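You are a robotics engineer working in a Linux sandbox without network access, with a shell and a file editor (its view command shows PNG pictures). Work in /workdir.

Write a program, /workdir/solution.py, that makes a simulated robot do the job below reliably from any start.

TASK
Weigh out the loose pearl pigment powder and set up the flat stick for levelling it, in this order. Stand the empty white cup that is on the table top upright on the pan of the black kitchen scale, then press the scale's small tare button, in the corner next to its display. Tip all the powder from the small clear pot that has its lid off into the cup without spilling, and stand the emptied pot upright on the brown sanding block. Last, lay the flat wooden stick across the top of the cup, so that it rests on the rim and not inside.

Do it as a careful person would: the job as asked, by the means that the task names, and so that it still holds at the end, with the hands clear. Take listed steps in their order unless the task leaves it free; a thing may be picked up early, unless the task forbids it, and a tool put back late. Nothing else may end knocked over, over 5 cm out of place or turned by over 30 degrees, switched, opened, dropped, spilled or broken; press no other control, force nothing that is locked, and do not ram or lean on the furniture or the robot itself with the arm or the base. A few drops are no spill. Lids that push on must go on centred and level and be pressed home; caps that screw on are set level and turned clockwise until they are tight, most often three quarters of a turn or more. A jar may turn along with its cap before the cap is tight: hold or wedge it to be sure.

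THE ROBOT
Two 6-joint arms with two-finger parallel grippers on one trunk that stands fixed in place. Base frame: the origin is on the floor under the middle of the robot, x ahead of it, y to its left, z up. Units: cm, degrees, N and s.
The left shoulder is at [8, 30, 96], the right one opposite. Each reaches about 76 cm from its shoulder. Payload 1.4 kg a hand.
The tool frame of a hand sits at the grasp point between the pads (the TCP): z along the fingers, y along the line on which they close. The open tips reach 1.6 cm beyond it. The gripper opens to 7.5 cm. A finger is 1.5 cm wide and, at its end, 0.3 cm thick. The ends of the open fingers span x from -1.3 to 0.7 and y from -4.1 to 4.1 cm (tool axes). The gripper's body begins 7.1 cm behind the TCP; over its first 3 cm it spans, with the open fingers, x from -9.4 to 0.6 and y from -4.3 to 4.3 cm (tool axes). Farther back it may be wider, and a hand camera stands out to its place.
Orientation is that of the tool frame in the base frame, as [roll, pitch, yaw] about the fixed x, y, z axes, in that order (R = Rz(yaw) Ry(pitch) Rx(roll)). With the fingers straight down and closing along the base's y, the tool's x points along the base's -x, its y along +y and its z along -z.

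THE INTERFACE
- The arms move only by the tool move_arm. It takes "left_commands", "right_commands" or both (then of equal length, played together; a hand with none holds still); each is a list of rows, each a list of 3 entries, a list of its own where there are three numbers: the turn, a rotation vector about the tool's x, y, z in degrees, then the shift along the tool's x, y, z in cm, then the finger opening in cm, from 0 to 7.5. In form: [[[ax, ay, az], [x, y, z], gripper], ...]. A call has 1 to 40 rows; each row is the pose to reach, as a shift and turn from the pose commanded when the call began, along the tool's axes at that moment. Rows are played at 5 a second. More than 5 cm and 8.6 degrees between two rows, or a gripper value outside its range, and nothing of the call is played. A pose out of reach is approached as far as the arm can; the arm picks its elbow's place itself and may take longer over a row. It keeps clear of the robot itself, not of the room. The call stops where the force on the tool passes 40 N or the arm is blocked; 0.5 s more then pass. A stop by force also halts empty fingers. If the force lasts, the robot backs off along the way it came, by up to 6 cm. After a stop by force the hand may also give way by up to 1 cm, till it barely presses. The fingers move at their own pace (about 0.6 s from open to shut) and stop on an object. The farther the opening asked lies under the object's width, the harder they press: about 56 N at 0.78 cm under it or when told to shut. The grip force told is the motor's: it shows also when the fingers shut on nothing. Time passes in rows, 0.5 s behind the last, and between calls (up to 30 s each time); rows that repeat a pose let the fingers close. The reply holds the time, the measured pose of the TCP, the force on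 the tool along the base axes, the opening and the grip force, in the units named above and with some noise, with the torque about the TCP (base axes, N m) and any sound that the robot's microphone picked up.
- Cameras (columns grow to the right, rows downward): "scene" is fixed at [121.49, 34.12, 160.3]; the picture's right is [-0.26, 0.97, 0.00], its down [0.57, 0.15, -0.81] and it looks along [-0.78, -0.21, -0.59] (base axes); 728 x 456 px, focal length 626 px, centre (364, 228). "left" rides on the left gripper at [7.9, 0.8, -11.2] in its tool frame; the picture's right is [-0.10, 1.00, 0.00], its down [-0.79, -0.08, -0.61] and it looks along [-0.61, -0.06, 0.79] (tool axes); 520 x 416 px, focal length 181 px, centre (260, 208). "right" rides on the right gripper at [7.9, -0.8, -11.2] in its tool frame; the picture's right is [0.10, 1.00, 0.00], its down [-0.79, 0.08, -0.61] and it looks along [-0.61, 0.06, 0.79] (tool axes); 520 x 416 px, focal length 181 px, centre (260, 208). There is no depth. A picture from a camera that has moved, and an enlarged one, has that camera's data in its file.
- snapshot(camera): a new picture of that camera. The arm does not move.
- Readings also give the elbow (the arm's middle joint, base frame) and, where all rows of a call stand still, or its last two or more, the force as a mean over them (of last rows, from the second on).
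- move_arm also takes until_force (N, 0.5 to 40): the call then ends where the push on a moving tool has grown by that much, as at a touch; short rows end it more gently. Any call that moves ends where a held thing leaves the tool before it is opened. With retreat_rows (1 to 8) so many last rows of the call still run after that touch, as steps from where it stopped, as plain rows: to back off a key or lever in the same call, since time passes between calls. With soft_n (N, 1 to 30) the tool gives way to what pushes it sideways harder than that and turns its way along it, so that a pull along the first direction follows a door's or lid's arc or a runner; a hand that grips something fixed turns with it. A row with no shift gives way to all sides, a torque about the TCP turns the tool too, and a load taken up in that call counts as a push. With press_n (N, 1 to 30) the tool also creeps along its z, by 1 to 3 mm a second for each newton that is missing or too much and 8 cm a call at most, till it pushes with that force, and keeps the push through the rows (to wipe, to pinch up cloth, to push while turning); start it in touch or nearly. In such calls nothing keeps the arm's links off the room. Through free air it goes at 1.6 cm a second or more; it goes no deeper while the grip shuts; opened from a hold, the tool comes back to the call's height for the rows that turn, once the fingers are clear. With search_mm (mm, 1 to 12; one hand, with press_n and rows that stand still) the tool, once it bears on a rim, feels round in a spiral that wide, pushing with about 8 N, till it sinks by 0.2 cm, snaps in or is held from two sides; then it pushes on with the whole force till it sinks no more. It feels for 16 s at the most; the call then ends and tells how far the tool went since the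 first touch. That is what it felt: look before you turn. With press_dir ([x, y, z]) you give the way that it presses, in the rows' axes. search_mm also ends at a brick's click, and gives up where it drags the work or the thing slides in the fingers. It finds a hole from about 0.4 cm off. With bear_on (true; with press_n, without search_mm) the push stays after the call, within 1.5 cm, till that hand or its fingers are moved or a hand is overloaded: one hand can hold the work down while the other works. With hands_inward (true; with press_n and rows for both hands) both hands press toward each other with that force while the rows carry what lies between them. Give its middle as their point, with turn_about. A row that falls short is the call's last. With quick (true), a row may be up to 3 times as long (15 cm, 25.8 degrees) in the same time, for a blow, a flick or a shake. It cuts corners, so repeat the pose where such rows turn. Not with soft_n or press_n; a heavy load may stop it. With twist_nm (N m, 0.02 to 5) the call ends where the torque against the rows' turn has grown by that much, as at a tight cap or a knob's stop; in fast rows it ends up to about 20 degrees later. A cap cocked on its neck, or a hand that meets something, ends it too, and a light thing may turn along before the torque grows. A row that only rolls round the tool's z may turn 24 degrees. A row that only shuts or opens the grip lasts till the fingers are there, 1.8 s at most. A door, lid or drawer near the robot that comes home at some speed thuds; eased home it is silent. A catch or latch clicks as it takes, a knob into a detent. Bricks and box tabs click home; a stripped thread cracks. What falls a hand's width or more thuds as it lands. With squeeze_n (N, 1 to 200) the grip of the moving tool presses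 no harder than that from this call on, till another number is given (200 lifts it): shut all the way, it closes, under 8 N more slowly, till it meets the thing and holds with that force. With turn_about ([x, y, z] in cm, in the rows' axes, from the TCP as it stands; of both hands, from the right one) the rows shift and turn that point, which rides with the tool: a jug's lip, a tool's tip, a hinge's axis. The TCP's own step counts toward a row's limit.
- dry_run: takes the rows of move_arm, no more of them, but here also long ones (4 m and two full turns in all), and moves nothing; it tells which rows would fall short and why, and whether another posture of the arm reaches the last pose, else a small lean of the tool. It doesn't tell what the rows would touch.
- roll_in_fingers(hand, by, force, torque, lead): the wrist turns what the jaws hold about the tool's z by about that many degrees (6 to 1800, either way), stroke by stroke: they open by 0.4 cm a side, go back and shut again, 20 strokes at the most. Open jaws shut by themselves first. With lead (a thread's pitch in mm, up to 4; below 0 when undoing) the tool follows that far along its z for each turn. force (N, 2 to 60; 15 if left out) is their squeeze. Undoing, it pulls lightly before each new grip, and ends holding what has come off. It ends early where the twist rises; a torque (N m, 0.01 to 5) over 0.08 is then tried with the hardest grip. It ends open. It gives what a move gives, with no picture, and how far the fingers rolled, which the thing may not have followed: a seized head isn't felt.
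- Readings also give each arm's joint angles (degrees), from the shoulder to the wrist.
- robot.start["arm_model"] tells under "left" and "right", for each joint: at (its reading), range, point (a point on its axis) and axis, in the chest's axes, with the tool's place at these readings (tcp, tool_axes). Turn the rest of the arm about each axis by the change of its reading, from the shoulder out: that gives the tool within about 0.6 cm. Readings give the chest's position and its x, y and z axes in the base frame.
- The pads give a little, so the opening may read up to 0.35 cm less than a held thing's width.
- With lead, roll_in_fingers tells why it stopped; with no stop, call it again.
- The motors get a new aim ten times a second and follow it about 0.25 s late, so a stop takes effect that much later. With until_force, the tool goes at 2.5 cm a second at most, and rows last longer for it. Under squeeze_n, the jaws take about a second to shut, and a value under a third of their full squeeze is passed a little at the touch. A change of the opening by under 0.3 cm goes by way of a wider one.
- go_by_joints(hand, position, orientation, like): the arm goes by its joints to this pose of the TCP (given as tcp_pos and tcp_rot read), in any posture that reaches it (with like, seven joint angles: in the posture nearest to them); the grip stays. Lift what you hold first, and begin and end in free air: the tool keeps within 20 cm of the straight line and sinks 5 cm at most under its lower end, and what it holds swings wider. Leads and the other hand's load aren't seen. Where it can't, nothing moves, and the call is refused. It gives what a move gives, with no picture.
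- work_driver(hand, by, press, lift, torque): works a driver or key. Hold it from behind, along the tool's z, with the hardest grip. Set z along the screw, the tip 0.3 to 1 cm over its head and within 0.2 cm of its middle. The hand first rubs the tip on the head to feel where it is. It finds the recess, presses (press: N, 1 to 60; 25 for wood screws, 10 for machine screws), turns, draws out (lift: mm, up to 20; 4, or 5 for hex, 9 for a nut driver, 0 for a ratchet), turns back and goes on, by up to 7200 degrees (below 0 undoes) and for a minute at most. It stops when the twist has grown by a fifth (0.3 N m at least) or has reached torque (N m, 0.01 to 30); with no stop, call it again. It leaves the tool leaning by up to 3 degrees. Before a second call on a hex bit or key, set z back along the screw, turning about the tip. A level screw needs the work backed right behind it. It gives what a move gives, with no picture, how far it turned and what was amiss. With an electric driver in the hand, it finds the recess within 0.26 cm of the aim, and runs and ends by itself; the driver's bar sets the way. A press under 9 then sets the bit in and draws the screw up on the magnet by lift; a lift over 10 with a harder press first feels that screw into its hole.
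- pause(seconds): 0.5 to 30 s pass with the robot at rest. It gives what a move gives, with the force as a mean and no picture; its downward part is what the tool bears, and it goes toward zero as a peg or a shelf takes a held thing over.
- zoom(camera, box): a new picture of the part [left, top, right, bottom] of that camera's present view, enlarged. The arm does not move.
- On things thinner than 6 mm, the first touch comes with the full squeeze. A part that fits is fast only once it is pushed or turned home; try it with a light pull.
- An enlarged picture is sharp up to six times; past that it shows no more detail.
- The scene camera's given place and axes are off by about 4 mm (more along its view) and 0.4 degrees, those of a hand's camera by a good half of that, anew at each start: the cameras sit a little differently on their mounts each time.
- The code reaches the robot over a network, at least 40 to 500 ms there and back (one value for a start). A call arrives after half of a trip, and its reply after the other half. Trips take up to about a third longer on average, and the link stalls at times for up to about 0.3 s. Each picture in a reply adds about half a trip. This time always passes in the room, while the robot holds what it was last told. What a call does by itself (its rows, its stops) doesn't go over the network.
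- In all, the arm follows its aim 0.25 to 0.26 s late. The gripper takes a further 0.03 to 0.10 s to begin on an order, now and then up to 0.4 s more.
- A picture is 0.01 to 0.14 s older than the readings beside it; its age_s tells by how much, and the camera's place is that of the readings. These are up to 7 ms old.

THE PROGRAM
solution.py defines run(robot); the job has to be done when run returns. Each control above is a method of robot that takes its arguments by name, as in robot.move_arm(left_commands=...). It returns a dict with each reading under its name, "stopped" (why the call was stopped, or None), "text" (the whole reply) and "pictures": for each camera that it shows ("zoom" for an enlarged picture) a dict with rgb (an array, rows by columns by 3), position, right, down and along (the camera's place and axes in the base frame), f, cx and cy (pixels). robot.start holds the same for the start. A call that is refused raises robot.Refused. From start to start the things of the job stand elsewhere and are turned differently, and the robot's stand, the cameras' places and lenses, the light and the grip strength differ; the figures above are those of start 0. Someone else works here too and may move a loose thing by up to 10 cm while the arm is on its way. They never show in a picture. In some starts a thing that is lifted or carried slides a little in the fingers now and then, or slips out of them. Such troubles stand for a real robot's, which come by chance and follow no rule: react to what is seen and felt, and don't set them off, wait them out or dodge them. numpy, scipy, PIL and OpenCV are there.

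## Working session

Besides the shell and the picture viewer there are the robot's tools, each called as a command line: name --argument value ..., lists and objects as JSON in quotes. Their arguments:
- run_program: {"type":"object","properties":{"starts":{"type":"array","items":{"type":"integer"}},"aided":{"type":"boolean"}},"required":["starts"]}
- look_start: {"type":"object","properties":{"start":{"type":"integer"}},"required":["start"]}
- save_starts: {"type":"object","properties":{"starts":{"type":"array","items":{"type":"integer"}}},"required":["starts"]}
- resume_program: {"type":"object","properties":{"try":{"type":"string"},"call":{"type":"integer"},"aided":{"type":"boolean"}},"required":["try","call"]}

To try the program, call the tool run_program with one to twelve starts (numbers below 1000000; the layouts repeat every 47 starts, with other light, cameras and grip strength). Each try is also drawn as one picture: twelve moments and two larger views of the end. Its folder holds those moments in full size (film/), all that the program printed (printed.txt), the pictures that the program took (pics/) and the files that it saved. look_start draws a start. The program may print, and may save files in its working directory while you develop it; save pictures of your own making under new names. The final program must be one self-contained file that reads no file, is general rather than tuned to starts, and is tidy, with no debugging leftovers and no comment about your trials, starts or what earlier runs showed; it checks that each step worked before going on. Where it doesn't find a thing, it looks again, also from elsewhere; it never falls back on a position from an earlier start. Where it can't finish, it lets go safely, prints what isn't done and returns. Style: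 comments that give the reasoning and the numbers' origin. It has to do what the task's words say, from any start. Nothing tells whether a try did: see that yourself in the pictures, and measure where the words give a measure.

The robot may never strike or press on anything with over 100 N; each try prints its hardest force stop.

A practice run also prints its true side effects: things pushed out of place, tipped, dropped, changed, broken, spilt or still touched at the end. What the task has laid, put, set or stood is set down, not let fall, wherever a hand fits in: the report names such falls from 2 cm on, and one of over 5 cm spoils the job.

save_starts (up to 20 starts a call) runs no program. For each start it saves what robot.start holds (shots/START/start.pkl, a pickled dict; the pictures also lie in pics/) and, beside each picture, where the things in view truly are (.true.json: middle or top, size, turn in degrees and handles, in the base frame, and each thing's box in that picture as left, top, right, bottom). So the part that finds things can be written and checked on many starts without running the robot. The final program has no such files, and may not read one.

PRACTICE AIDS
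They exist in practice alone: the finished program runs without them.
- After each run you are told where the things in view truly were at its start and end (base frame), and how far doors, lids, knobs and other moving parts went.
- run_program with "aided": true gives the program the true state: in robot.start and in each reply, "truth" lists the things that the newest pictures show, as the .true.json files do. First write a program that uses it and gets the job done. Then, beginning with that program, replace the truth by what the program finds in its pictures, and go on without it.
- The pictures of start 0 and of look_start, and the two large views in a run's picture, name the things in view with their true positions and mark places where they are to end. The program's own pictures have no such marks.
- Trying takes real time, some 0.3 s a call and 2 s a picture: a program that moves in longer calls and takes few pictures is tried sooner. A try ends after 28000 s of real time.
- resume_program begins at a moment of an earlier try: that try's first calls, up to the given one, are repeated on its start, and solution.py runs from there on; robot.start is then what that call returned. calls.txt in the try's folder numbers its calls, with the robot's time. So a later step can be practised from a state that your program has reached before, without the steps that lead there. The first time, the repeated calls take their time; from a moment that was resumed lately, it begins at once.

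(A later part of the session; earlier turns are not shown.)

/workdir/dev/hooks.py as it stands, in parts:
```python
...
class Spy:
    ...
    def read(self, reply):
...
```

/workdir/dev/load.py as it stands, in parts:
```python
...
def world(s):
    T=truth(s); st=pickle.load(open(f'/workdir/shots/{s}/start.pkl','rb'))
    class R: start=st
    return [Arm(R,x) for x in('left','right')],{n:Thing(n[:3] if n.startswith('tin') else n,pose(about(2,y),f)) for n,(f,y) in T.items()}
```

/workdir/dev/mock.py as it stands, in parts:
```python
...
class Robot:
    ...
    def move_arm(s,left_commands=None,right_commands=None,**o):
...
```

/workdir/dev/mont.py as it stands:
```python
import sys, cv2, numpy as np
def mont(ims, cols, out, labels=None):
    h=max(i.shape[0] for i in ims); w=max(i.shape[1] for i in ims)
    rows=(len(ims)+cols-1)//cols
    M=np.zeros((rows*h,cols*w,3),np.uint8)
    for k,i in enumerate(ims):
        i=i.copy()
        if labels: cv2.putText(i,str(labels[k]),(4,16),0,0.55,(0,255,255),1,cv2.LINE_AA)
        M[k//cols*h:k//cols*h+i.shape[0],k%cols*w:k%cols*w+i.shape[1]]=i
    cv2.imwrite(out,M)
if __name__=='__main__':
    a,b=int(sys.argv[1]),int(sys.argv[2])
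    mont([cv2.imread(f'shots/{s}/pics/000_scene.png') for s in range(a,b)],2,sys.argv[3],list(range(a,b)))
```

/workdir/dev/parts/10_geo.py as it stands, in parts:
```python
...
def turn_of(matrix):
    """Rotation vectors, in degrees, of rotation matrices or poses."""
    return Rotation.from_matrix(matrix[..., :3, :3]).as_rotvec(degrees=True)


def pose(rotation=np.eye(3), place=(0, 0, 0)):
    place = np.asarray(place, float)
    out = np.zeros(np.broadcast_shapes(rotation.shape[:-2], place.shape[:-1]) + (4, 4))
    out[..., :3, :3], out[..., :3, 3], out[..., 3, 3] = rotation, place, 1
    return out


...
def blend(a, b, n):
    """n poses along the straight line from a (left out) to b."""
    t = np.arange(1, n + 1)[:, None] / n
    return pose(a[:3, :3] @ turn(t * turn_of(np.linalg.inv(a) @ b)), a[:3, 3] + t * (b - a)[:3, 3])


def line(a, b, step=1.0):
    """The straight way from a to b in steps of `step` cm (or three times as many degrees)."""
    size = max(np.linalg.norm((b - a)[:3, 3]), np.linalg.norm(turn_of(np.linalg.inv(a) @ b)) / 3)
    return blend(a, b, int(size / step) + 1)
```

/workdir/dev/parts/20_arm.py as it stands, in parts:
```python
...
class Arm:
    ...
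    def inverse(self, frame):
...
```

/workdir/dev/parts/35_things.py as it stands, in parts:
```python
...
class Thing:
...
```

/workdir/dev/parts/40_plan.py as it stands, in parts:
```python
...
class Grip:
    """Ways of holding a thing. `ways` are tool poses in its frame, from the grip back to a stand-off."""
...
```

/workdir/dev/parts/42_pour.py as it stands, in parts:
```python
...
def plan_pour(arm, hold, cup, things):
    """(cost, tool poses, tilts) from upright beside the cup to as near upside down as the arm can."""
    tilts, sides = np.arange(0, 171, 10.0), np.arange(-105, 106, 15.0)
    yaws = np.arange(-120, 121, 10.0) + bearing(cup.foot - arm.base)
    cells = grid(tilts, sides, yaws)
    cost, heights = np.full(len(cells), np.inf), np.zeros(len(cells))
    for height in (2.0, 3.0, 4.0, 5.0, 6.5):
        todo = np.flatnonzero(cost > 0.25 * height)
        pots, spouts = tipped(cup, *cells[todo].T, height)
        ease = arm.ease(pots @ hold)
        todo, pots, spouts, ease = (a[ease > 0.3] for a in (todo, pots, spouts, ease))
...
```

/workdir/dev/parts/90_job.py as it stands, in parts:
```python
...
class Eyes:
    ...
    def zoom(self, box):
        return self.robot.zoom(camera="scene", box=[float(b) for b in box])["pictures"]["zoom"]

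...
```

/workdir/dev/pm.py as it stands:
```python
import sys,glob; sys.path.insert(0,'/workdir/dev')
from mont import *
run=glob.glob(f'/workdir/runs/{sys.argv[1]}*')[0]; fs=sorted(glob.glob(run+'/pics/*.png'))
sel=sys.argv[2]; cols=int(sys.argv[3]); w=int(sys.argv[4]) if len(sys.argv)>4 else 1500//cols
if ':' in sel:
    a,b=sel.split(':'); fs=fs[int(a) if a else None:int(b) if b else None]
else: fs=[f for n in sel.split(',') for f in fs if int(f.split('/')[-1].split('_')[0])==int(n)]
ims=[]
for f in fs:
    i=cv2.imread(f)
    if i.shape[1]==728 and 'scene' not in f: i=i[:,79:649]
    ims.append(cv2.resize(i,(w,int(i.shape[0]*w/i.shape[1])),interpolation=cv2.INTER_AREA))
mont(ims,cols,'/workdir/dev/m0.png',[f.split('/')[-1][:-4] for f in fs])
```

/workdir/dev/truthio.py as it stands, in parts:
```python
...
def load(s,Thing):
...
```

View /workdir/dev/m0.png

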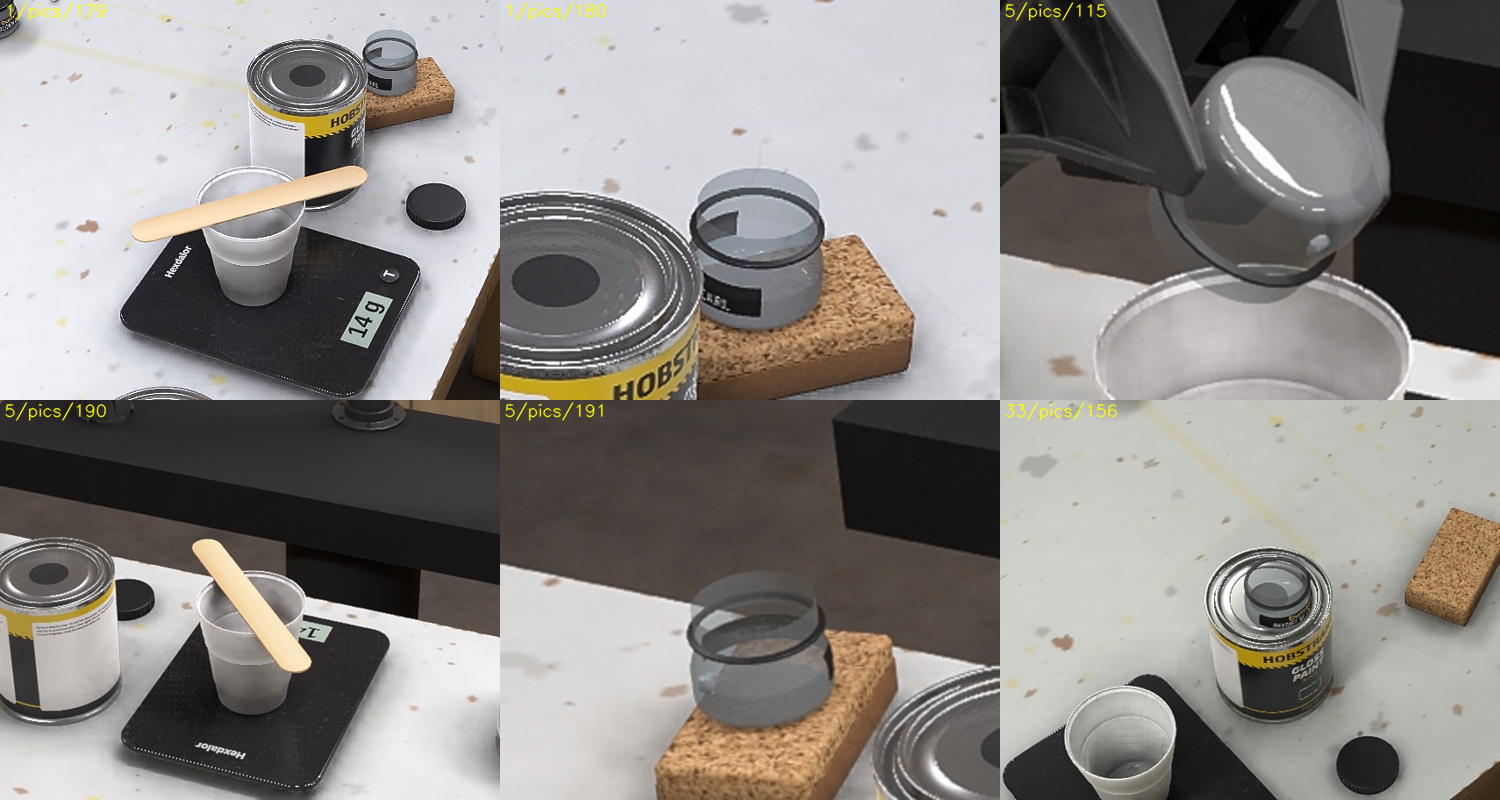

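```bash
cd /workdir; sed -n 88,101p runs/012_start5/calls.txt; cat dev/study4.py; python3 - <<'EOF'
exec(open('/workdir/dev/load.py').read())
arms,W=world(5)
for a in arms: print(a.low,a.high,a.base)
EOF
```

```text
88 176.5 s snapshot
89 176.7 s zoom
90 179.2 s move_arm
91 187.8 s move_arm
92 189.5 s move_arm
93 189.6 s snapshot
94 189.8 s zoom
95 195.9 s move_arm
96 196.0 s snapshot
97 196.2 s zoom
98 203.1 s move_arm
99 207.0 s move_arm
100 207.1 s snapshot
101 207.3 s zoom
exec(open('/workdir/dev/load.py').read())
last=[None]
def note(*a): last[0]=a
for s in [x for x in range(47) if x!=39][int(sys.argv[1])::2]:
    arms,T=world(s); out='%2d'%s; t0=time.time()
    O=lambda n:[t for k,t in T.items() if k!=n]
    def move(n,use,spot):
        g=Grip(use)
        try: arm,th,way=plan_take(arms,T[n],g,O(n),lambda a,t,w:plan_put(a,t,w,g.opening,spot,O(n))[0])
        except Trouble: return ' | %s FAIL'%use
        c,carry,put=plan_put(arm,th,way,g.opening,spot,O(n)); T[n]=Thing(n,put[0]@np.linalg.inv(way[0]))
        return ' | %s %s %.0f p%.0f y%.0f'%(use,arm.side[0],last[0][1],np.degrees(np.arccos(-way[0][2,2])),bearing(way[0][:3,2]))
    out+=move('cup','cup',T['scale'].at(PAN))
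    def then(a,t,w):
        c,P,tab=plan_pour(a,w[0],T['cup'],O('pot'))
        return c+plan_carry(a,t,w[0],shifted(P[0]@np.linalg.inv(w[0]),-1.5*UP),O('pot'))[0] if np.isfinite(c) else c
    try:
        arm,th,way=plan_take(arms,T['pot'],Grip('pour'),O('pot'),then); c,P,tab=plan_pour(arm,way[0],T['cup'],O('pot'))
        out+=' | pour %s %.0f p%.0f %s'%(arm.side[0],last[0][1]+tab[-1,0]/2,np.degrees(np.arccos(-way[0][2,2])),tab[-1,[0,1,3]])
    except Trouble: out+=' | pour FAIL'
    out+=move('pot','pot',T['block'].top)+move('stick','stick',T['cup'].top)
    print(out,'%.0fs'%(time.time()-t0),flush=True)
[-148.  -88.    2.  -88.    2. -118.] [173. 118. 175.  88. 178. 118.] [ 5.99 30.   91.91]
[-148.  -88.    2.  -88.    2. -118.] [173. 118. 175.  88. 178. 118.] [  5.99 -30.    91.91]
```

```bash
cd /workdir; nproc; (python3 dev/study4.py 0 > /tmp/s0.txt & python3 dev/study4.py 1 > /tmp/s1.txt; wait); sort -n /tmp/s0.txt /tmp/s1.txt
```

```text
2
 0 | cup l 19 p55 y4 | pour l 17 p90 [170.  30.   4.] | pot r 5 p50 y0 | stick l 5 p90 y-45 3s
 1 | cup l 26 p73 y-2 | pour r 18 p90 [170.  30.   5.] | pot r 4 p50 y0 | stick l 5 p90 y-60 3s
 2 | cup l 16 p40 y-7 | pour l 16 p82 [160.  30.   4.] | pot r 4 p50 y0 | stick l 5 p90 y-45 4s
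 3 | cup l 18 p50 y5 | pour l 17 p82 [150.  30.   3.] | pot r 5 p50 y0 | stick l 5 p90 y-60 3s
 4 | cup l 21 p60 y-3 | pour l 18 p90 [150.  45.   3.] | pot r 5 p50 y0 | stick l 5 p90 y-60 3s
 5 | cup l 18 p50 y5 | pour l 17 p82 [150.  30.   3.] | pot r 5 p52 y0 | stick l 5 p90 y-60 3s
 6 | cup l 20 p58 y4 | pour l 18 p90 [170.  30.   4.] | pot r 5 p50 y0 | stick l 5 p90 y-45 3s
 7 | cup l 18 p50 y-5 | pour l 19 p90 [170.  30.   4.] | pot r 4 p50 y0 | stick l 5 p90 y-75 4s
 8 | cup l 17 p48 y5 | pour l 18 p90 [170.  30.   4.] | pot r 7 p60 y0 | stick l 5 p90 y-45 3s
 9 | cup l 20 p58 y4 | pour r 18 p90 [170.  30.   5.] | pot r 4 p50 y0 | stick l 5 p90 y-75 4s
10 | cup l 22 p65 y-3 | pour r 18 p90 [150.  45.   3.] | pot r 5 p50 y0 | stick l 5 p90 y-75 3s
11 | cup l 14 p35 y-8 | pour l 18 p90 [170.  30.   4.] | pot l 5 p50 y0 | stick l 5 p90 y-45 4s
12 | cup l 14 p33 y-9 | pour l 17 p90 [170.  30.   4.] | pot r 5 p50 y0 | stick l 5 p90 y-45 4s
13 | cup l 20 p60 y3 | pour l 18 p90 [170.  30.   4.] | pot r 5 p50 y0 | stick l 5 p90 y-45 4s
14 | cup l 18 p50 y-5 | pour l 23 p90 [170.  60.   4.] | pot r 4 p50 y0 | stick l 5 p90 y-75 4s
15 | cup l 14 p35 y-8 | pour l 18 p90 [170.  30.   4.] | pot r 5 p50 y0 | stick l 5 p90 y-45 4s
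16 | cup l 20 p58 y4 | pour r 18 p90 [170.  30.   5.] | pot r 4 p50 y0 | stick l 5 p90 y-75 4s
17 | cup l 14 p33 y-9 | pour l 18 p90 [170.  30.   4.] | pot r 5 p50 y0 | stick l 5 p90 y-60 4s
18 | cup l 20 p58 y-4 | pour l 18 p90 [170.  30.   4.] | pot r 5 p50 y0 | stick l 5 p90 y-60 3s
19 | cup l 18 p50 y5 | pour l 23 p90 [170. -45.   4.] | pot r 5 p52 y0 | stick l 5 p90 y-60 3s
20 | cup l 21 p60 y3 | pour r 19 p90 [170.  30.   4.] | pot r 4 p50 y0 | stick l 5 p90 y-75 4s
21 | cup l 21 p60 y-3 | pour l 18 p90 [150.  45.   3.] | pot r 5 p50 y0 | stick l 5 p90 y-75 3s
22 | cup l 24 p73 y2 | pour r 17 p82 [150.  30.   3.] | pot r 5 p50 y0 | stick l 6 p90 y-60 3s
23 | cup l 25 p75 y2 | pour l 18 p90 [150.  45.   3.] | pot r 5 p50 y0 | stick l 5 p90 y-45 3s
24 | cup r 24 p65 y-3 | pour r 18 p90 [170.  30.   5.] | pot r 4 p50 y0 | stick l 5 p90 y-75 3s
25 | cup l 20 p60 y3 | pour r 22 p90 [170.  60.   4.] | pot r 4 p50 y0 | stick l 5 p90 y-75 4s
26 | cup l 22 p65 y3 | pour r 18 p90 [150.  45.   3.] | pot r 5 p50 y0 | stick l 5 p90 y-75 3s
27 | cup l 24 p73 y2 | pour r 17 p90 [170.  30.   5.] | pot r 4 p50 y0 | stick l 5 p90 y-75 3s
28 | cup l 21 p60 y-3 | pour l 18 p90 [150.  45.   3.] | pot r 5 p50 y0 | stick l 5 p90 y-75 3s
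29 | cup l 19 p55 y-4 | pour r 23 p90 [170.  60.   4.] | pot r 4 p50 y0 | stick l 5 p90 y-75 4s
30 | cup l 22 p65 y3 | pour l 18 p90 [150.  45.   3.] | pot r 5 p50 y0 | stick l 5 p90 y-75 3s
31 | cup l 20 p55 y4 | pour r 18 p90 [170.  30.   5.] | pot r 4 p50 y0 | stick l 5 p90 y-75 4s
32 | cup l 20 p58 y-4 | pour l 17 p82 [150.  30.   3.] | pot r 5 p50 y0 | stick l 5 p90 y-60 3s
33 | cup l 20 p58 y-4 | pour l 15 p82 [160.  15.   3.] | pot l 4 p50 y0 | stick l 5 p90 y-30 3s
34 | cup l 20 p58 y4 | pour l 18 p90 [150.  45.   3.] | pot r 5 p50 y0 | stick l 5 p90 y-75 4s
35 | cup l 17 p48 y5 | pour l 18 p90 [170.  30.   4.] | pot r 6 p55 y0 | stick l 5 p90 y-45 3s
36 | cup l 19 p55 y-4 | pour l 18 p90 [170.  30.   4.] | pot r 5 p50 y0 | stick l 5 p90 y-60 4s
37 | cup l 25 p75 y2 | pour l 16 p90 [150.  45.   3.] | pot r 5 p50 y0 | stick l 5 p90 y-75 3s
38 | cup l 19 p55 y-4 | pour l 16 p90 [170.  30.   4.] | pot r 5 p50 y0 | stick l 5 p90 y-60 4s
40 | cup l 18 p48 y-5 | pour r 18 p90 [170.  30.   5.] | pot r 4 p50 y0 | stick l 5 p90 y-75 4s
41 | cup l 27 p75 y2 | pour r 17 p90 [150.  45.   3.] | pot r 5 p50 y0 | stick l 5 p90 y-75 3s
42 | cup l 24 p73 y2 | pour l 18 p90 [150.  45.   3.] | pot r 5 p50 y0 | stick l 5 p90 y-75 3s
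43 | cup l 14 p33 y-9 | pour l 18 p90 [170.  30.   4.] | pot r 5 p50 y0 | stick l 5 p90 y-60 4s
44 | cup l 18 p50 y5 | pour l 22 p90 [170.  60.   4.] | pot r 5 p52 y0 | stick l 5 p90 y-60 3s
45 | cup l 21 p63 y3 | pour l 18 p90 [170.  30.   4.] | pot r 5 p50 y0 | stick l 5 p90 y-45 3s
46 | cup l 35 p80 y-1 | pour r 18 p90 [170.  30.   5.] | pot r 4 p50 y0 | stick l 5 p90 y-60 3s
```

```bash
cd /workdir; cat > solution.py <<'EOF'
import numpy as np
from scipy.spatial.transform import Rotation as R
def run(robot):
    r=robot.start
    def pic(): robot.zoom(camera='scene',box=[300,205,400,275])
    M=R.from_euler('xyz',r['left_tcp_rot'],degrees=True).as_matrix()
    print(r['left_tcp_pos'],r['left_tcp_rot'],r['left_joint angles'],M)
    t=[x for x in r.get('truth') or [] if x['name']=='pearl pigment pot']; print(t)
    pic()
    down=M@[1,0,0]*-1   # towards the pot's mouth
    side=down*[1,1,0]; side/=np.linalg.norm(side); print(down,side)
    def shake(d,n):
        rows=[]
        for k in range(n): rows+=[[[0,0,0],(M.T@d).tolist(),0.0],[[0,0,0],[0,0,0],0.0]]
        r=robot.move_arm(left_commands=rows+rows[-1:]*2); print(r['left_tcp_pos'],r['stopped'],r['left_finger_gap']); pic()
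    shake(np.array([0,0,1.5]),4)
    shake(-side*1.0,4)
    shake(-side*2.0,4)
    shake(np.array([0,0,3.0]),4)
    shake(-side*2.0+[0,0,2],4)
EOF
python3 -c "
import json;print(json.load(open('/workdir/runs/012_start5/pics/115_zoom.json')));print(json.load(open('/workdir/shots/5/pics/000_scene.json')))"
```

```text
{'position': [148.62, 46.27, 169.3], 'right': [-0.3457, 0.9383, 0.0], 'down': [0.4723, 0.174, -0.8641], 'along': [-0.8108, -0.2987, -0.5033], 'f': 2488.2, 'cx': 426.2, 'cy': 20.7, 'age_s': 0.013}
{'position': [148.62, 46.27, 169.3], 'right': [-0.3457, 0.9383, 0.0], 'down': [0.4723, 0.174, -0.8641], 'along': [-0.8108, -0.2987, -0.5033], 'f': 626.4, 'cx': 364.0, 'cy': 228.0, 'age_s': 0.017}
```

```bash
cd /workdir; sed -i 's/box=\[300,205,400,275\]/box=[305,222,405,285]/' solution.py; cat solution.py | head -8
```

```text
import numpy as np
from scipy.spatial.transform import Rotation as R
def run(robot):
    r=robot.start
    def pic(): robot.zoom(camera='scene',box=[305,222,405,285])
    M=R.from_euler('xyz',r['left_tcp_rot'],degrees=True).as_matrix()
    print(r['left_tcp_pos'],r['left_tcp_rot'],r['left_joint angles'],M)
    t=[x for x in r.get('truth') or [] if x['name']=='pearl pigment pot']; print(t)
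```

resume_program --try "012_start5" --call 92 --aided true

```text
start 5: the program ran to its end; ended at 204 s after 11 calls; force stops 0; side effects: pearl pot tipped; pearl pot is still touched; picture: runs/014_start5/film.png
truly, at the start (base frame, cm): mixing cup middle [66.0, 25.5, 94.7], turned -90.0 degrees; kitchen scale pan top [57.8, 9.5, 91.8], turned -90.0 degrees; kitchen scale tare button middle [47.4, 4.0, 91.9], slid to -0.0 (shut 0.0, open 0.2); pearl pigment pot middle [61.3, -6.4, 104.0], turned -88.0 degrees; sanding block middle [49.1, -25.5, 91.5], turned -168.0 degrees; stir stick middle [53.0, 34.5, 101.9], turned -105.0 degrees; gloss paint tin middle [53.0, 34.5, 95.9], turned -90.0 degrees; lid middle [47.0, -7.5, 90.5], turned -90.0 degrees; kitchen scale middle [56.0, 9.5, 90.9], turned -90.0 degrees; gloss paint tin middle [60.0, -7.5, 95.9], turned -90.0 degrees; glove drawer middle [61.4, -5.5, 76.5], slid to 0.0 (shut 0.0, open 38.0); clamp drawer middle [61.5, 55.2, 76.5], slid to 0.0 (shut 0.0, open 38.0); mixing drawer middle [61.5, -56.8, 76.5], slid to 0.0 (shut 0.0, open 38.0)
truly, at the end (base frame, cm): mixing cup middle [57.5, 9.3, 96.5], turned -97.0 degrees; kitchen scale pan top [57.8, 9.5, 91.8], turned -90.0 degrees; kitchen scale tare button middle [47.4, 4.0, 91.9], slid to -0.0 (shut 0.0, open 0.2); pearl pigment pot middle [57.3, 9.6, 106.7], turned 94.0 degrees; sanding block middle [49.1, -25.5, 91.5], turned -168.0 degrees; stir stick middle [53.0, 34.5, 101.9], turned -105.0 degrees; kitchen scale middle [56.0, 9.5, 90.9], turned -90.0 degrees; gloss paint tin middle [60.0, -7.5, 95.9], turned -90.0 degrees; lid middle [47.0, -7.5, 90.5], turned -90.0 degrees; gloss paint tin middle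 [53.0, 34.5, 95.9], turned -90.0 degrees; glove drawer middle [61.4, -5.5, 76.5], slid to 0.0 (shut 0.0, open 38.0); short tape strip middle [97.4, 26.3, 108.3], turned 12.0 degrees
truly, parts that move: kitchen scale tare button slides from 0 (shut) to 2 (open) mm: -0 at the start, -0 to 2 on the way, -0 at the end; glove drawer slides from 0 (shut) to 380 (open) mm: 0 at the start, 0 to 0 on the way, 0 at the end; clamp drawer slides from 0 (shut) to 380 (open) mm: 0 at the start, 0 to 0 on the way, 0 at the end; mixing drawer slides from 0 (shut) to 380 (open) mm: 0 at the start, 0 to 0 on the way, 0 at the end
[57.8, 10.28, 107.08] [136.2, -58.9, 83.1] [38.4, 43.1, 0.0, 60.2, 41.0, 152.7, -106.4] [[ 0.06205468  0.64533254  0.76137713]
 [ 0.51279225 -0.67507698  0.53039153]
 [ 0.85626708  0.35751502 -0.37281321]]
[{'name': 'pearl pigment pot', 'centre': [57.4, 9.7, 106.8], 'size': [5.6, 5.6, 4.4], 'yaw': 94.0, 'tilt': 149, 'foot_top_z': [103.3, 110.3]}]
[-0.06205468 -0.51279225 -0.85626708] [-0.12013684 -0.99275734 -0.        ]
[57.77, 10.14, 107.1] None 5.32
[57.74, 10.34, 107.09] None 5.32
[57.81, 10.21, 107.24] None 5.32
[57.84, 10.09, 106.9] None 5.32
[57.79, 10.2, 107.01] None 5.32
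```

```bash
cd /workdir; python3 dev/pm.py 014_start5 : 3 520
```

```text
(no output)
```

View /workdir/dev/m0.png

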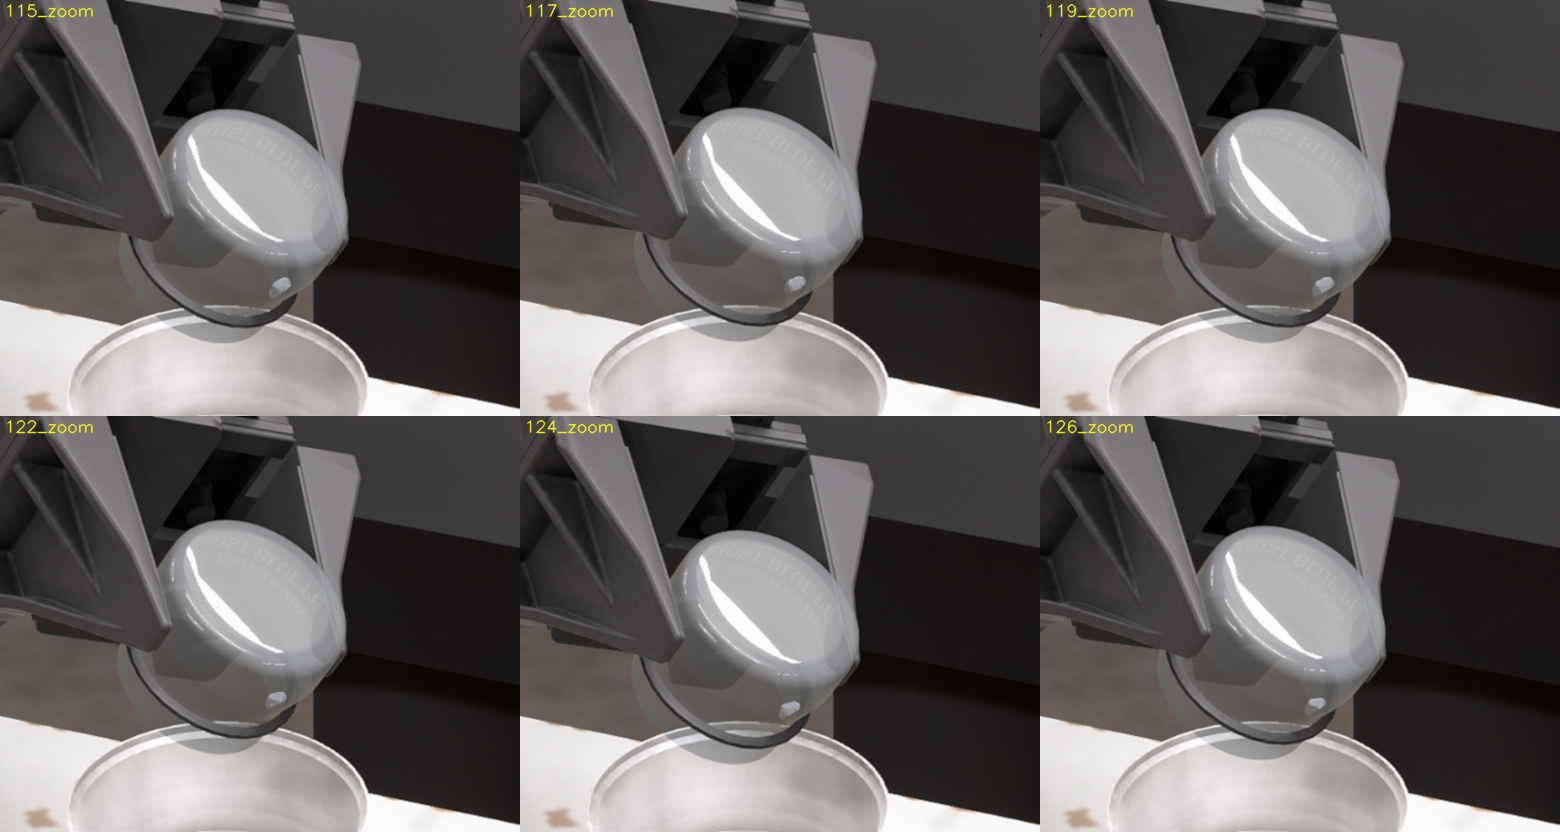

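```bash
cd /workdir; python3 - <<'EOF'
exec(open('/workdir/dev/load.py').read())
arms,T=world(5)
T['cup']=Thing('cup',pose(place=(57.5,9.3,91.8)))
O=[t for k,t in T.items() if k!='pot']
c,P,tab=plan_pour(arms[0],Grip('pour').ways[1][0],T['cup'],O)
print(tab, P[-1]); print(arms[0].inverse(P)[0])
rel=np.linalg.inv(P[-1])@P
open('/workdir/solution.py','w').write(open('/workdir/dev/parts/10_geo.py').read()+'''
REL=np.array(%r)
def run(robot):
    def pic(): robot.zoom(camera='scene',box=[305,222,405,285])
    def go(idx,**k):
        rows=[[turn_of(s).tolist(),s[:3,3].tolist(),0.0] for s in idx]
        r=robot.move_arm(left_commands=rows,**k); print(r['clock'],r['left_tcp_pos'],r['left_tcp_rot'],r['stopped'],r['left_finger_gap']); pic()
    def way(keys,n):
        K=REL[keys]
        return np.concatenate([blend(a,b,n) for a,b in zip(K,K[1:])])
    go(way([15,14,13,12,11,10,9,8,7,7,8,9,10,11,12,13,14,15,15],2))
    go(way([15,14,13,12,11,10,9,8,7,7,7,8,9,10,11,12,13,14,15,15,15],1),quick=True)
    go(way([15,14,13,12,11,10,9,8,7,7,7,9,11,13,15,15,15],1),quick=True)
    go(way([15,13,11,13,15,15,13,11,13,15,15,13,15,13,15,15],1),quick=True)
'''%np.round(rel,6).tolist())
EOF
```

```text
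[[  0.    45.    28.11   2.  ]
 [ 10.    45.    28.11   2.  ]
 [ 20.    45.    28.11   2.  ]
 [ 30.    45.    28.11   2.  ]
 [ 40.    45.    28.11   2.  ]
 [ 50.    45.    28.11   2.  ]
 [ 60.    45.    28.11   2.  ]
 [ 70.    45.    38.11   2.  ]
 [ 80.    45.    38.11   3.  ]
 [ 90.    45.    38.11   3.  ]
 [100.    45.    38.11   2.  ]
 [110.    45.    38.11   2.  ]
 [120.    30.    38.11   2.  ]
 [130.    30.    38.11   2.  ]
 [140.    30.    38.11   2.  ]
 [150.    30.    38.11   3.  ]] [[ -0.21  -0.97   0.16  57.1 ]
 [ -0.34  -0.08  -0.94   8.84]
 [  0.92  -0.25  -0.31 107.95]
 [  0.     0.     0.     1.  ]]
[[ 40.86  32.42  80.5   -1.52 157.57  19.91]
 [ 39.85  32.58  71.76  19.55 152.36  38.06]
 [ 38.38  33.04  64.94  32.9  145.53  50.6 ]
 [ 36.46  33.02  60.56  40.86 137.76  59.61]
 [ 34.14  32.4   58.55  45.13 129.38  66.55]
 [ 31.45  31.24  58.67  46.71 120.56  72.28]
 [ 28.48  29.76  60.54  46.27 111.44  77.32]
 [ 27.69  31.35  58.34  49.19 110.5   91.53]
 [ 24.63  28.02  64.71  44.01 101.45  95.77]
 [ 21.51  25.32  70.31  38.86  92.41 100.29]
 [ 18.47  22.98  78.58  30.49  83.52 105.3 ]
 [ 15.62  21.51  84.24  23.45  74.94 111.02]
 [  9.01  46.64  38.68  66.53  49.76  93.8 ]
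 [  7.07  45.45  46.14  59.74  40.3   97.92]
 [  5.63  44.31  54.31  50.47  31.21 103.97]
 [  4.72  42.74  62.05  38.11  22.73 114.12]]
```

resume_program --try "012_start5" --call 92

```text
start 5: the program crashed; ended at 190 s after 1 calls; force stops 0; side effects: pearl pot tipped; pearl pot is still touched; picture: runs/015_start5/film.png
truly, at the start (base frame, cm): mixing cup middle [66.0, 25.5, 94.7], turned -90.0 degrees; kitchen scale pan top [57.8, 9.5, 91.8], turned -90.0 degrees; kitchen scale tare button middle [47.4, 4.0, 91.9], slid to -0.0 (shut 0.0, open 0.2); pearl pigment pot middle [61.3, -6.4, 104.0], turned -88.0 degrees; sanding block middle [49.1, -25.5, 91.5], turned -168.0 degrees; stir stick middle [53.0, 34.5, 101.9], turned -105.0 degrees; gloss paint tin middle [53.0, 34.5, 95.9], turned -90.0 degrees; lid middle [47.0, -7.5, 90.5], turned -90.0 degrees; kitchen scale middle [56.0, 9.5, 90.9], turned -90.0 degrees; gloss paint tin middle [60.0, -7.5, 95.9], turned -90.0 degrees; glove drawer middle [61.4, -5.5, 76.5], slid to 0.0 (shut 0.0, open 38.0); clamp drawer middle [61.5, 55.2, 76.5], slid to 0.0 (shut 0.0, open 38.0); mixing drawer middle [61.5, -56.8, 76.5], slid to 0.0 (shut 0.0, open 38.0)
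truly, at the end (base frame, cm): mixing cup middle [57.5, 9.3, 96.5], turned -97.0 degrees; kitchen scale pan top [57.8, 9.5, 91.8], turned -90.0 degrees; kitchen scale tare button middle [47.4, 4.0, 91.9], slid to -0.0 (shut 0.0, open 0.2); pearl pigment pot middle [57.4, 9.7, 106.8], turned 94.0 degrees; sanding block middle [49.1, -25.5, 91.5], turned -168.0 degrees; stir stick middle [53.0, 34.5, 101.9], turned -105.0 degrees; kitchen scale middle [56.0, 9.5, 90.9], turned -90.0 degrees; gloss paint tin middle [60.0, -7.5, 95.9], turned -90.0 degrees; lid middle [47.0, -7.5, 90.5], turned -90.0 degrees; gloss paint tin middle [53.0, 34.5, 95.9], turned -90.0 degrees; short tape strip middle [97.4, 26.3, 108.3], turned 12.0 degrees
truly, parts that move: kitchen scale tare button slides from 0 (shut) to 2 (open) mm: -0 at the start, -0 to -0 on the way, -0 at the end; glove drawer slides from 0 (shut) to 380 (open) mm: 0 at the start, 0 to 0 on the way, 0 at the end; clamp drawer slides from 0 (shut) to 380 (open) mm: 0 at the start, 0 to 0 on the way, 0 at the end; mixing drawer slides from 0 (shut) to 380 (open) mm: 0 at the start, 0 to 0 on the way, 0 at the end
Traceback (most recent call last):
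  File "solution.py", line 95, in run
    go(way([15,14,13,12,11,10,9,8,7,7,8,9,10,11,12,13,14,15,15],2))
    ~~^^^^^^^^^^^^^^^^^^^^^^^^^^^^^^^^^^^^^^^^^^^^^^^^^^^^^^^^^^^^^
  File "solution.py", line 91, in go
    r=robot.move_arm(left_commands=rows,**k); print(r['clock'],r['left_tcp_pos'],r['left_tcp_rot'],r['stopped'],r['left_finger_gap']); pic()
Refused: row 7 steps farther than a row can; nothing moved
```

```bash
cd /workdir; python3 dev/pm.py 015_start5 : 4 400
```

```text
Traceback (most recent call last):
  File "/workdir/dev/pm.py", line 13, in <module>
    mont(ims,cols,'/workdir/dev/m0.png',[f.split('/')[-1][:-4] for f in fs])
    ~~~~^^^^^^^^^^^^^^^^^^^^^^^^^^^^^^^^^^^^^^^^^^^^^^^^^^^^^^^^^^^^^^^^^^^^
  File "/workdir/dev/mont.py", line 3, in mont
    h=max(i.shape[0] for i in ims); w=max(i.shape[1] for i in ims)
ValueError: max() iterable argument is empty
```

View /workdir/dev/m0.png

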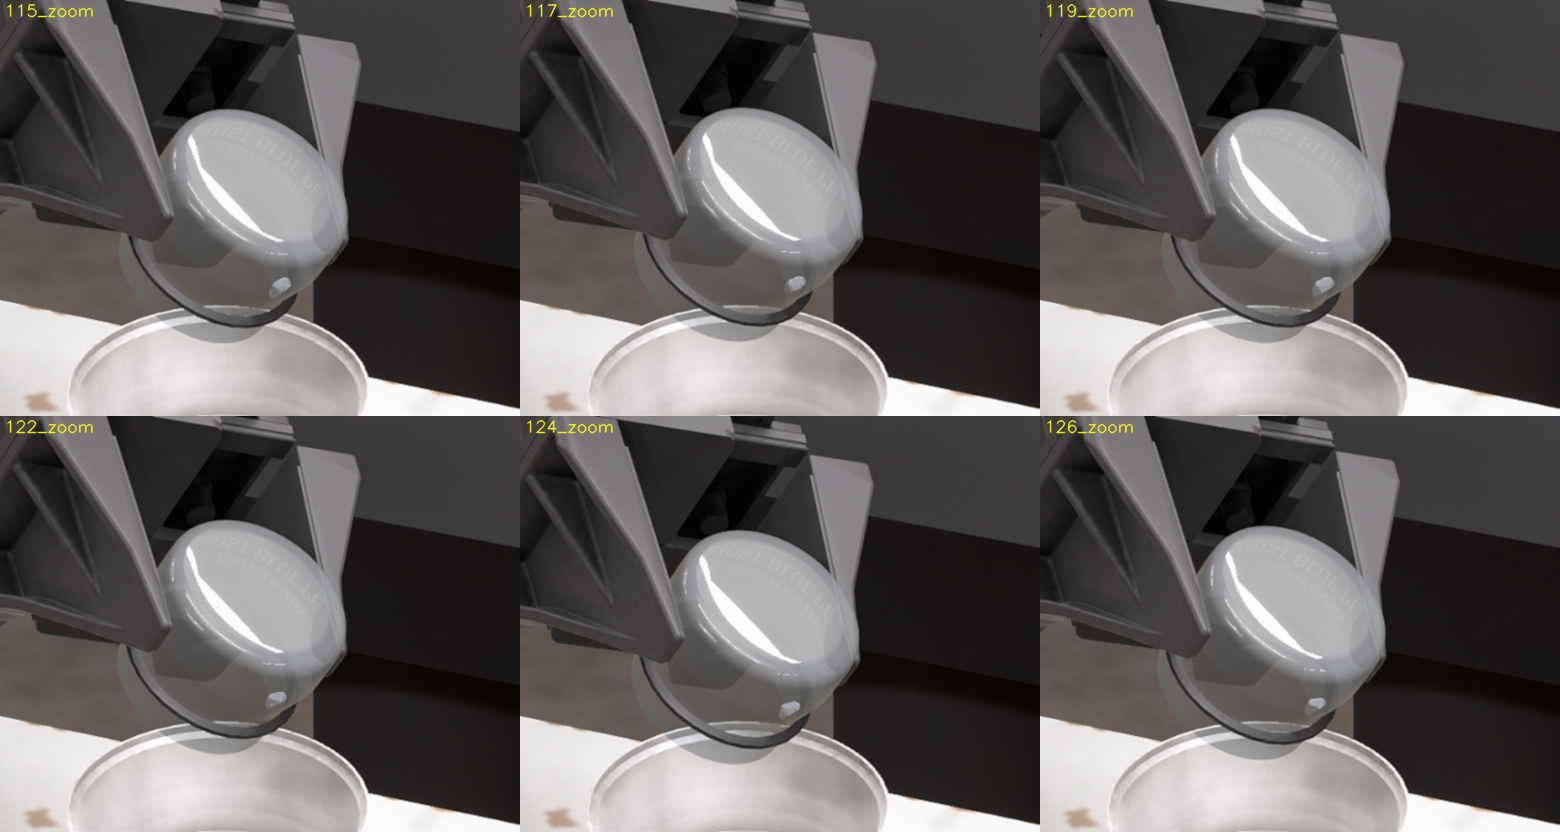

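```bash
cd /workdir; python3 - <<'EOF'
exec(open('/workdir/dev/load.py').read())
exec(open('/workdir/dev/parts/42_pour.py').read().replace("np.arange(-105, 106, 15.0)","np.arange(-105, -1, 15.0)"))
arms,T=world(5)
T['cup']=Thing('cup',pose(place=(57.5,9.3,91.8)))
O=[t for k,t in T.items() if k!='pot']
c,P,tab=plan_pour(arms[0],Grip('pour').ways[1][0],T['cup'],O)
print(np.c_[tab,arms[0].inverse(P)[0]][6:])
rel=np.linalg.inv(P[-1])@P
open('/workdir/solution.py','w').write(open('/workdir/dev/parts/10_geo.py').read()+'''
REL=np.array(%r)
def run(robot):
    def pic(): robot.zoom(camera='scene',box=[305,222,405,285])
    def go(idx,**k):
        rows=[[turn_of(s).tolist(),s[:3,3].tolist(),0.0] for s in idx]
        r=robot.move_arm(left_commands=rows,**k); print(r['clock'],r['left_tcp_pos'],r['left_tcp_rot'],r['stopped'],r['left_finger_gap']); pic()
    def way(keys,step):
        K=REL[keys]
        return np.concatenate([line(a,b,step) for a,b in zip(K,K[1:])])
    go(way([15,14,13,12,11,10,9,8,7,7,8,9,10,11,12,13,14,15,15],2.8))
    go(way([15,14,13,12,11,10,9,8,7,7,7,8,9,10,11,12,13,14,15,15,15],8),quick=True)
    go(way([15,14,13,12,11,10,9,8,7,7,7,9,11,13,15,15,15],8.5),quick=True)
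    go(way([15,13,11,13,15,15,13,11,13,15,15,13,15,13,15,15],8.5),quick=True)
'''%np.round(rel,6).tolist())
EOF
```

```text
[[  60.    -45.    -81.89    2.     13.18   35.44   50.68   54.81   60.54  -87.41]
 [  70.    -45.    -81.89    2.     16.09   31.32   58.4    49.15   69.5   -91.53]
 [  80.    -45.    -81.89    3.     19.16   28.     64.77   43.97   78.55  -95.76]
 [  90.    -45.    -81.89    3.     22.27   25.3    70.36   38.83   87.59 -100.29]
 [ 100.    -45.    -81.89    2.     25.31   22.96   78.62   30.46   96.48 -105.3 ]
 [ 110.    -45.    -81.89    2.     28.16   21.5    84.28   23.42  105.05 -111.02]
 [ 120.    -30.    -81.89    2.     34.78   46.58   38.8    66.46  130.24  -93.8 ]
 [ 130.    -30.    -81.89    2.     36.72   45.41   46.23   59.68  139.7   -97.92]
 [ 140.    -30.    -81.89    2.     38.16   44.27   54.38   50.42  148.79 -103.98]
 [ 150.    -30.    -81.89    3.     39.07   42.71   62.12   38.06  157.26 -114.13]]
```

resume_program --try "012_start5" --call 92

```text
start 5: the program ran to its end; ended at 212 s after 8 calls; force stops 0; side effects: pearl pot tipped; pearl pot is still touched; picture: runs/016_start5/film.png
truly, at the start (base frame, cm): mixing cup middle [66.0, 25.5, 94.7], turned -90.0 degrees; kitchen scale pan top [57.8, 9.5, 91.8], turned -90.0 degrees; kitchen scale tare button middle [47.4, 4.0, 91.9], slid to -0.0 (shut 0.0, open 0.2); pearl pigment pot middle [61.3, -6.4, 104.0], turned -88.0 degrees; sanding block middle [49.1, -25.5, 91.5], turned -168.0 degrees; stir stick middle [53.0, 34.5, 101.9], turned -105.0 degrees; gloss paint tin middle [53.0, 34.5, 95.9], turned -90.0 degrees; lid middle [47.0, -7.5, 90.5], turned -90.0 degrees; kitchen scale middle [56.0, 9.5, 90.9], turned -90.0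 degrees; gloss paint tin middle [60.0, -7.5, 95.9], turned -90.0 degrees; glove drawer middle [61.4, -5.5, 76.5], slid to 0.0 (shut 0.0, open 38.0); clamp drawer middle [61.5, 55.2, 76.5], slid to 0.0 (shut 0.0, open 38.0); mixing drawer middle [61.5, -56.8, 76.5], slid to 0.0 (shut 0.0, open 38.0)
truly, at the end (base frame, cm): mixing cup middle [57.5, 9.3, 96.5], turned -97.0 degrees; kitchen scale pan top [57.8, 9.5, 91.8], turned -90.0 degrees; kitchen scale tare button middle [47.4, 4.0, 91.9], slid to -0.0 (shut 0.0, open 0.2); pearl pigment pot middle [57.4, 9.5, 106.8], turned 94.0 degrees; sanding block middle [49.1, -25.5, 91.5], turned -168.0 degrees; stir stick middle [53.0, 34.5, 101.9], turned -105.0 degrees; kitchen scale middle [56.0, 9.5, 90.9], turned -90.0 degrees; gloss paint tin middle [60.0, -7.5, 95.9], turned -90.0 degrees; lid middle [47.0, -7.5, 90.5], turned -90.0 degrees; gloss paint tin middle [53.0, 34.5, 95.9], turned -90.0 degrees; short tape strip middle [97.4, 26.3, 108.3], turned 12.0 degrees
truly, parts that move: kitchen scale tare button slides from 0 (shut) to 2 (open) mm: -0 at the start, -0 to -0 on the way, -0 at the end; glove drawer slides from 0 (shut) to 380 (open) mm: 0 at the start, 0 to 0 on the way, 0 at the end; clamp drawer slides from 0 (shut) to 380 (open) mm: 0 at the start, 0 to 0 on the way, 0 at the end; mixing drawer slides from 0 (shut) to 380 (open) mm: 0 at the start, 0 to 0 on the way, 0 at the end
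197.7 [57.79, 10.22, 106.93] [136.5, -58.8, 82.6] None 5.32
202.9 [57.81, 10.26, 107.01] [136.5, -58.9, 82.7] None 5.32
207.3 [57.8, 10.2, 107.49] [136.0, -58.6, 82.9] None 5.32
212.0 [57.88, 10.15, 107.11] [136.3, -59.0, 82.7] None 5.32
```

```bash
cd /workdir; python3 dev/pm.py 016_start5 : 4 400
```

```text
(no output)
```

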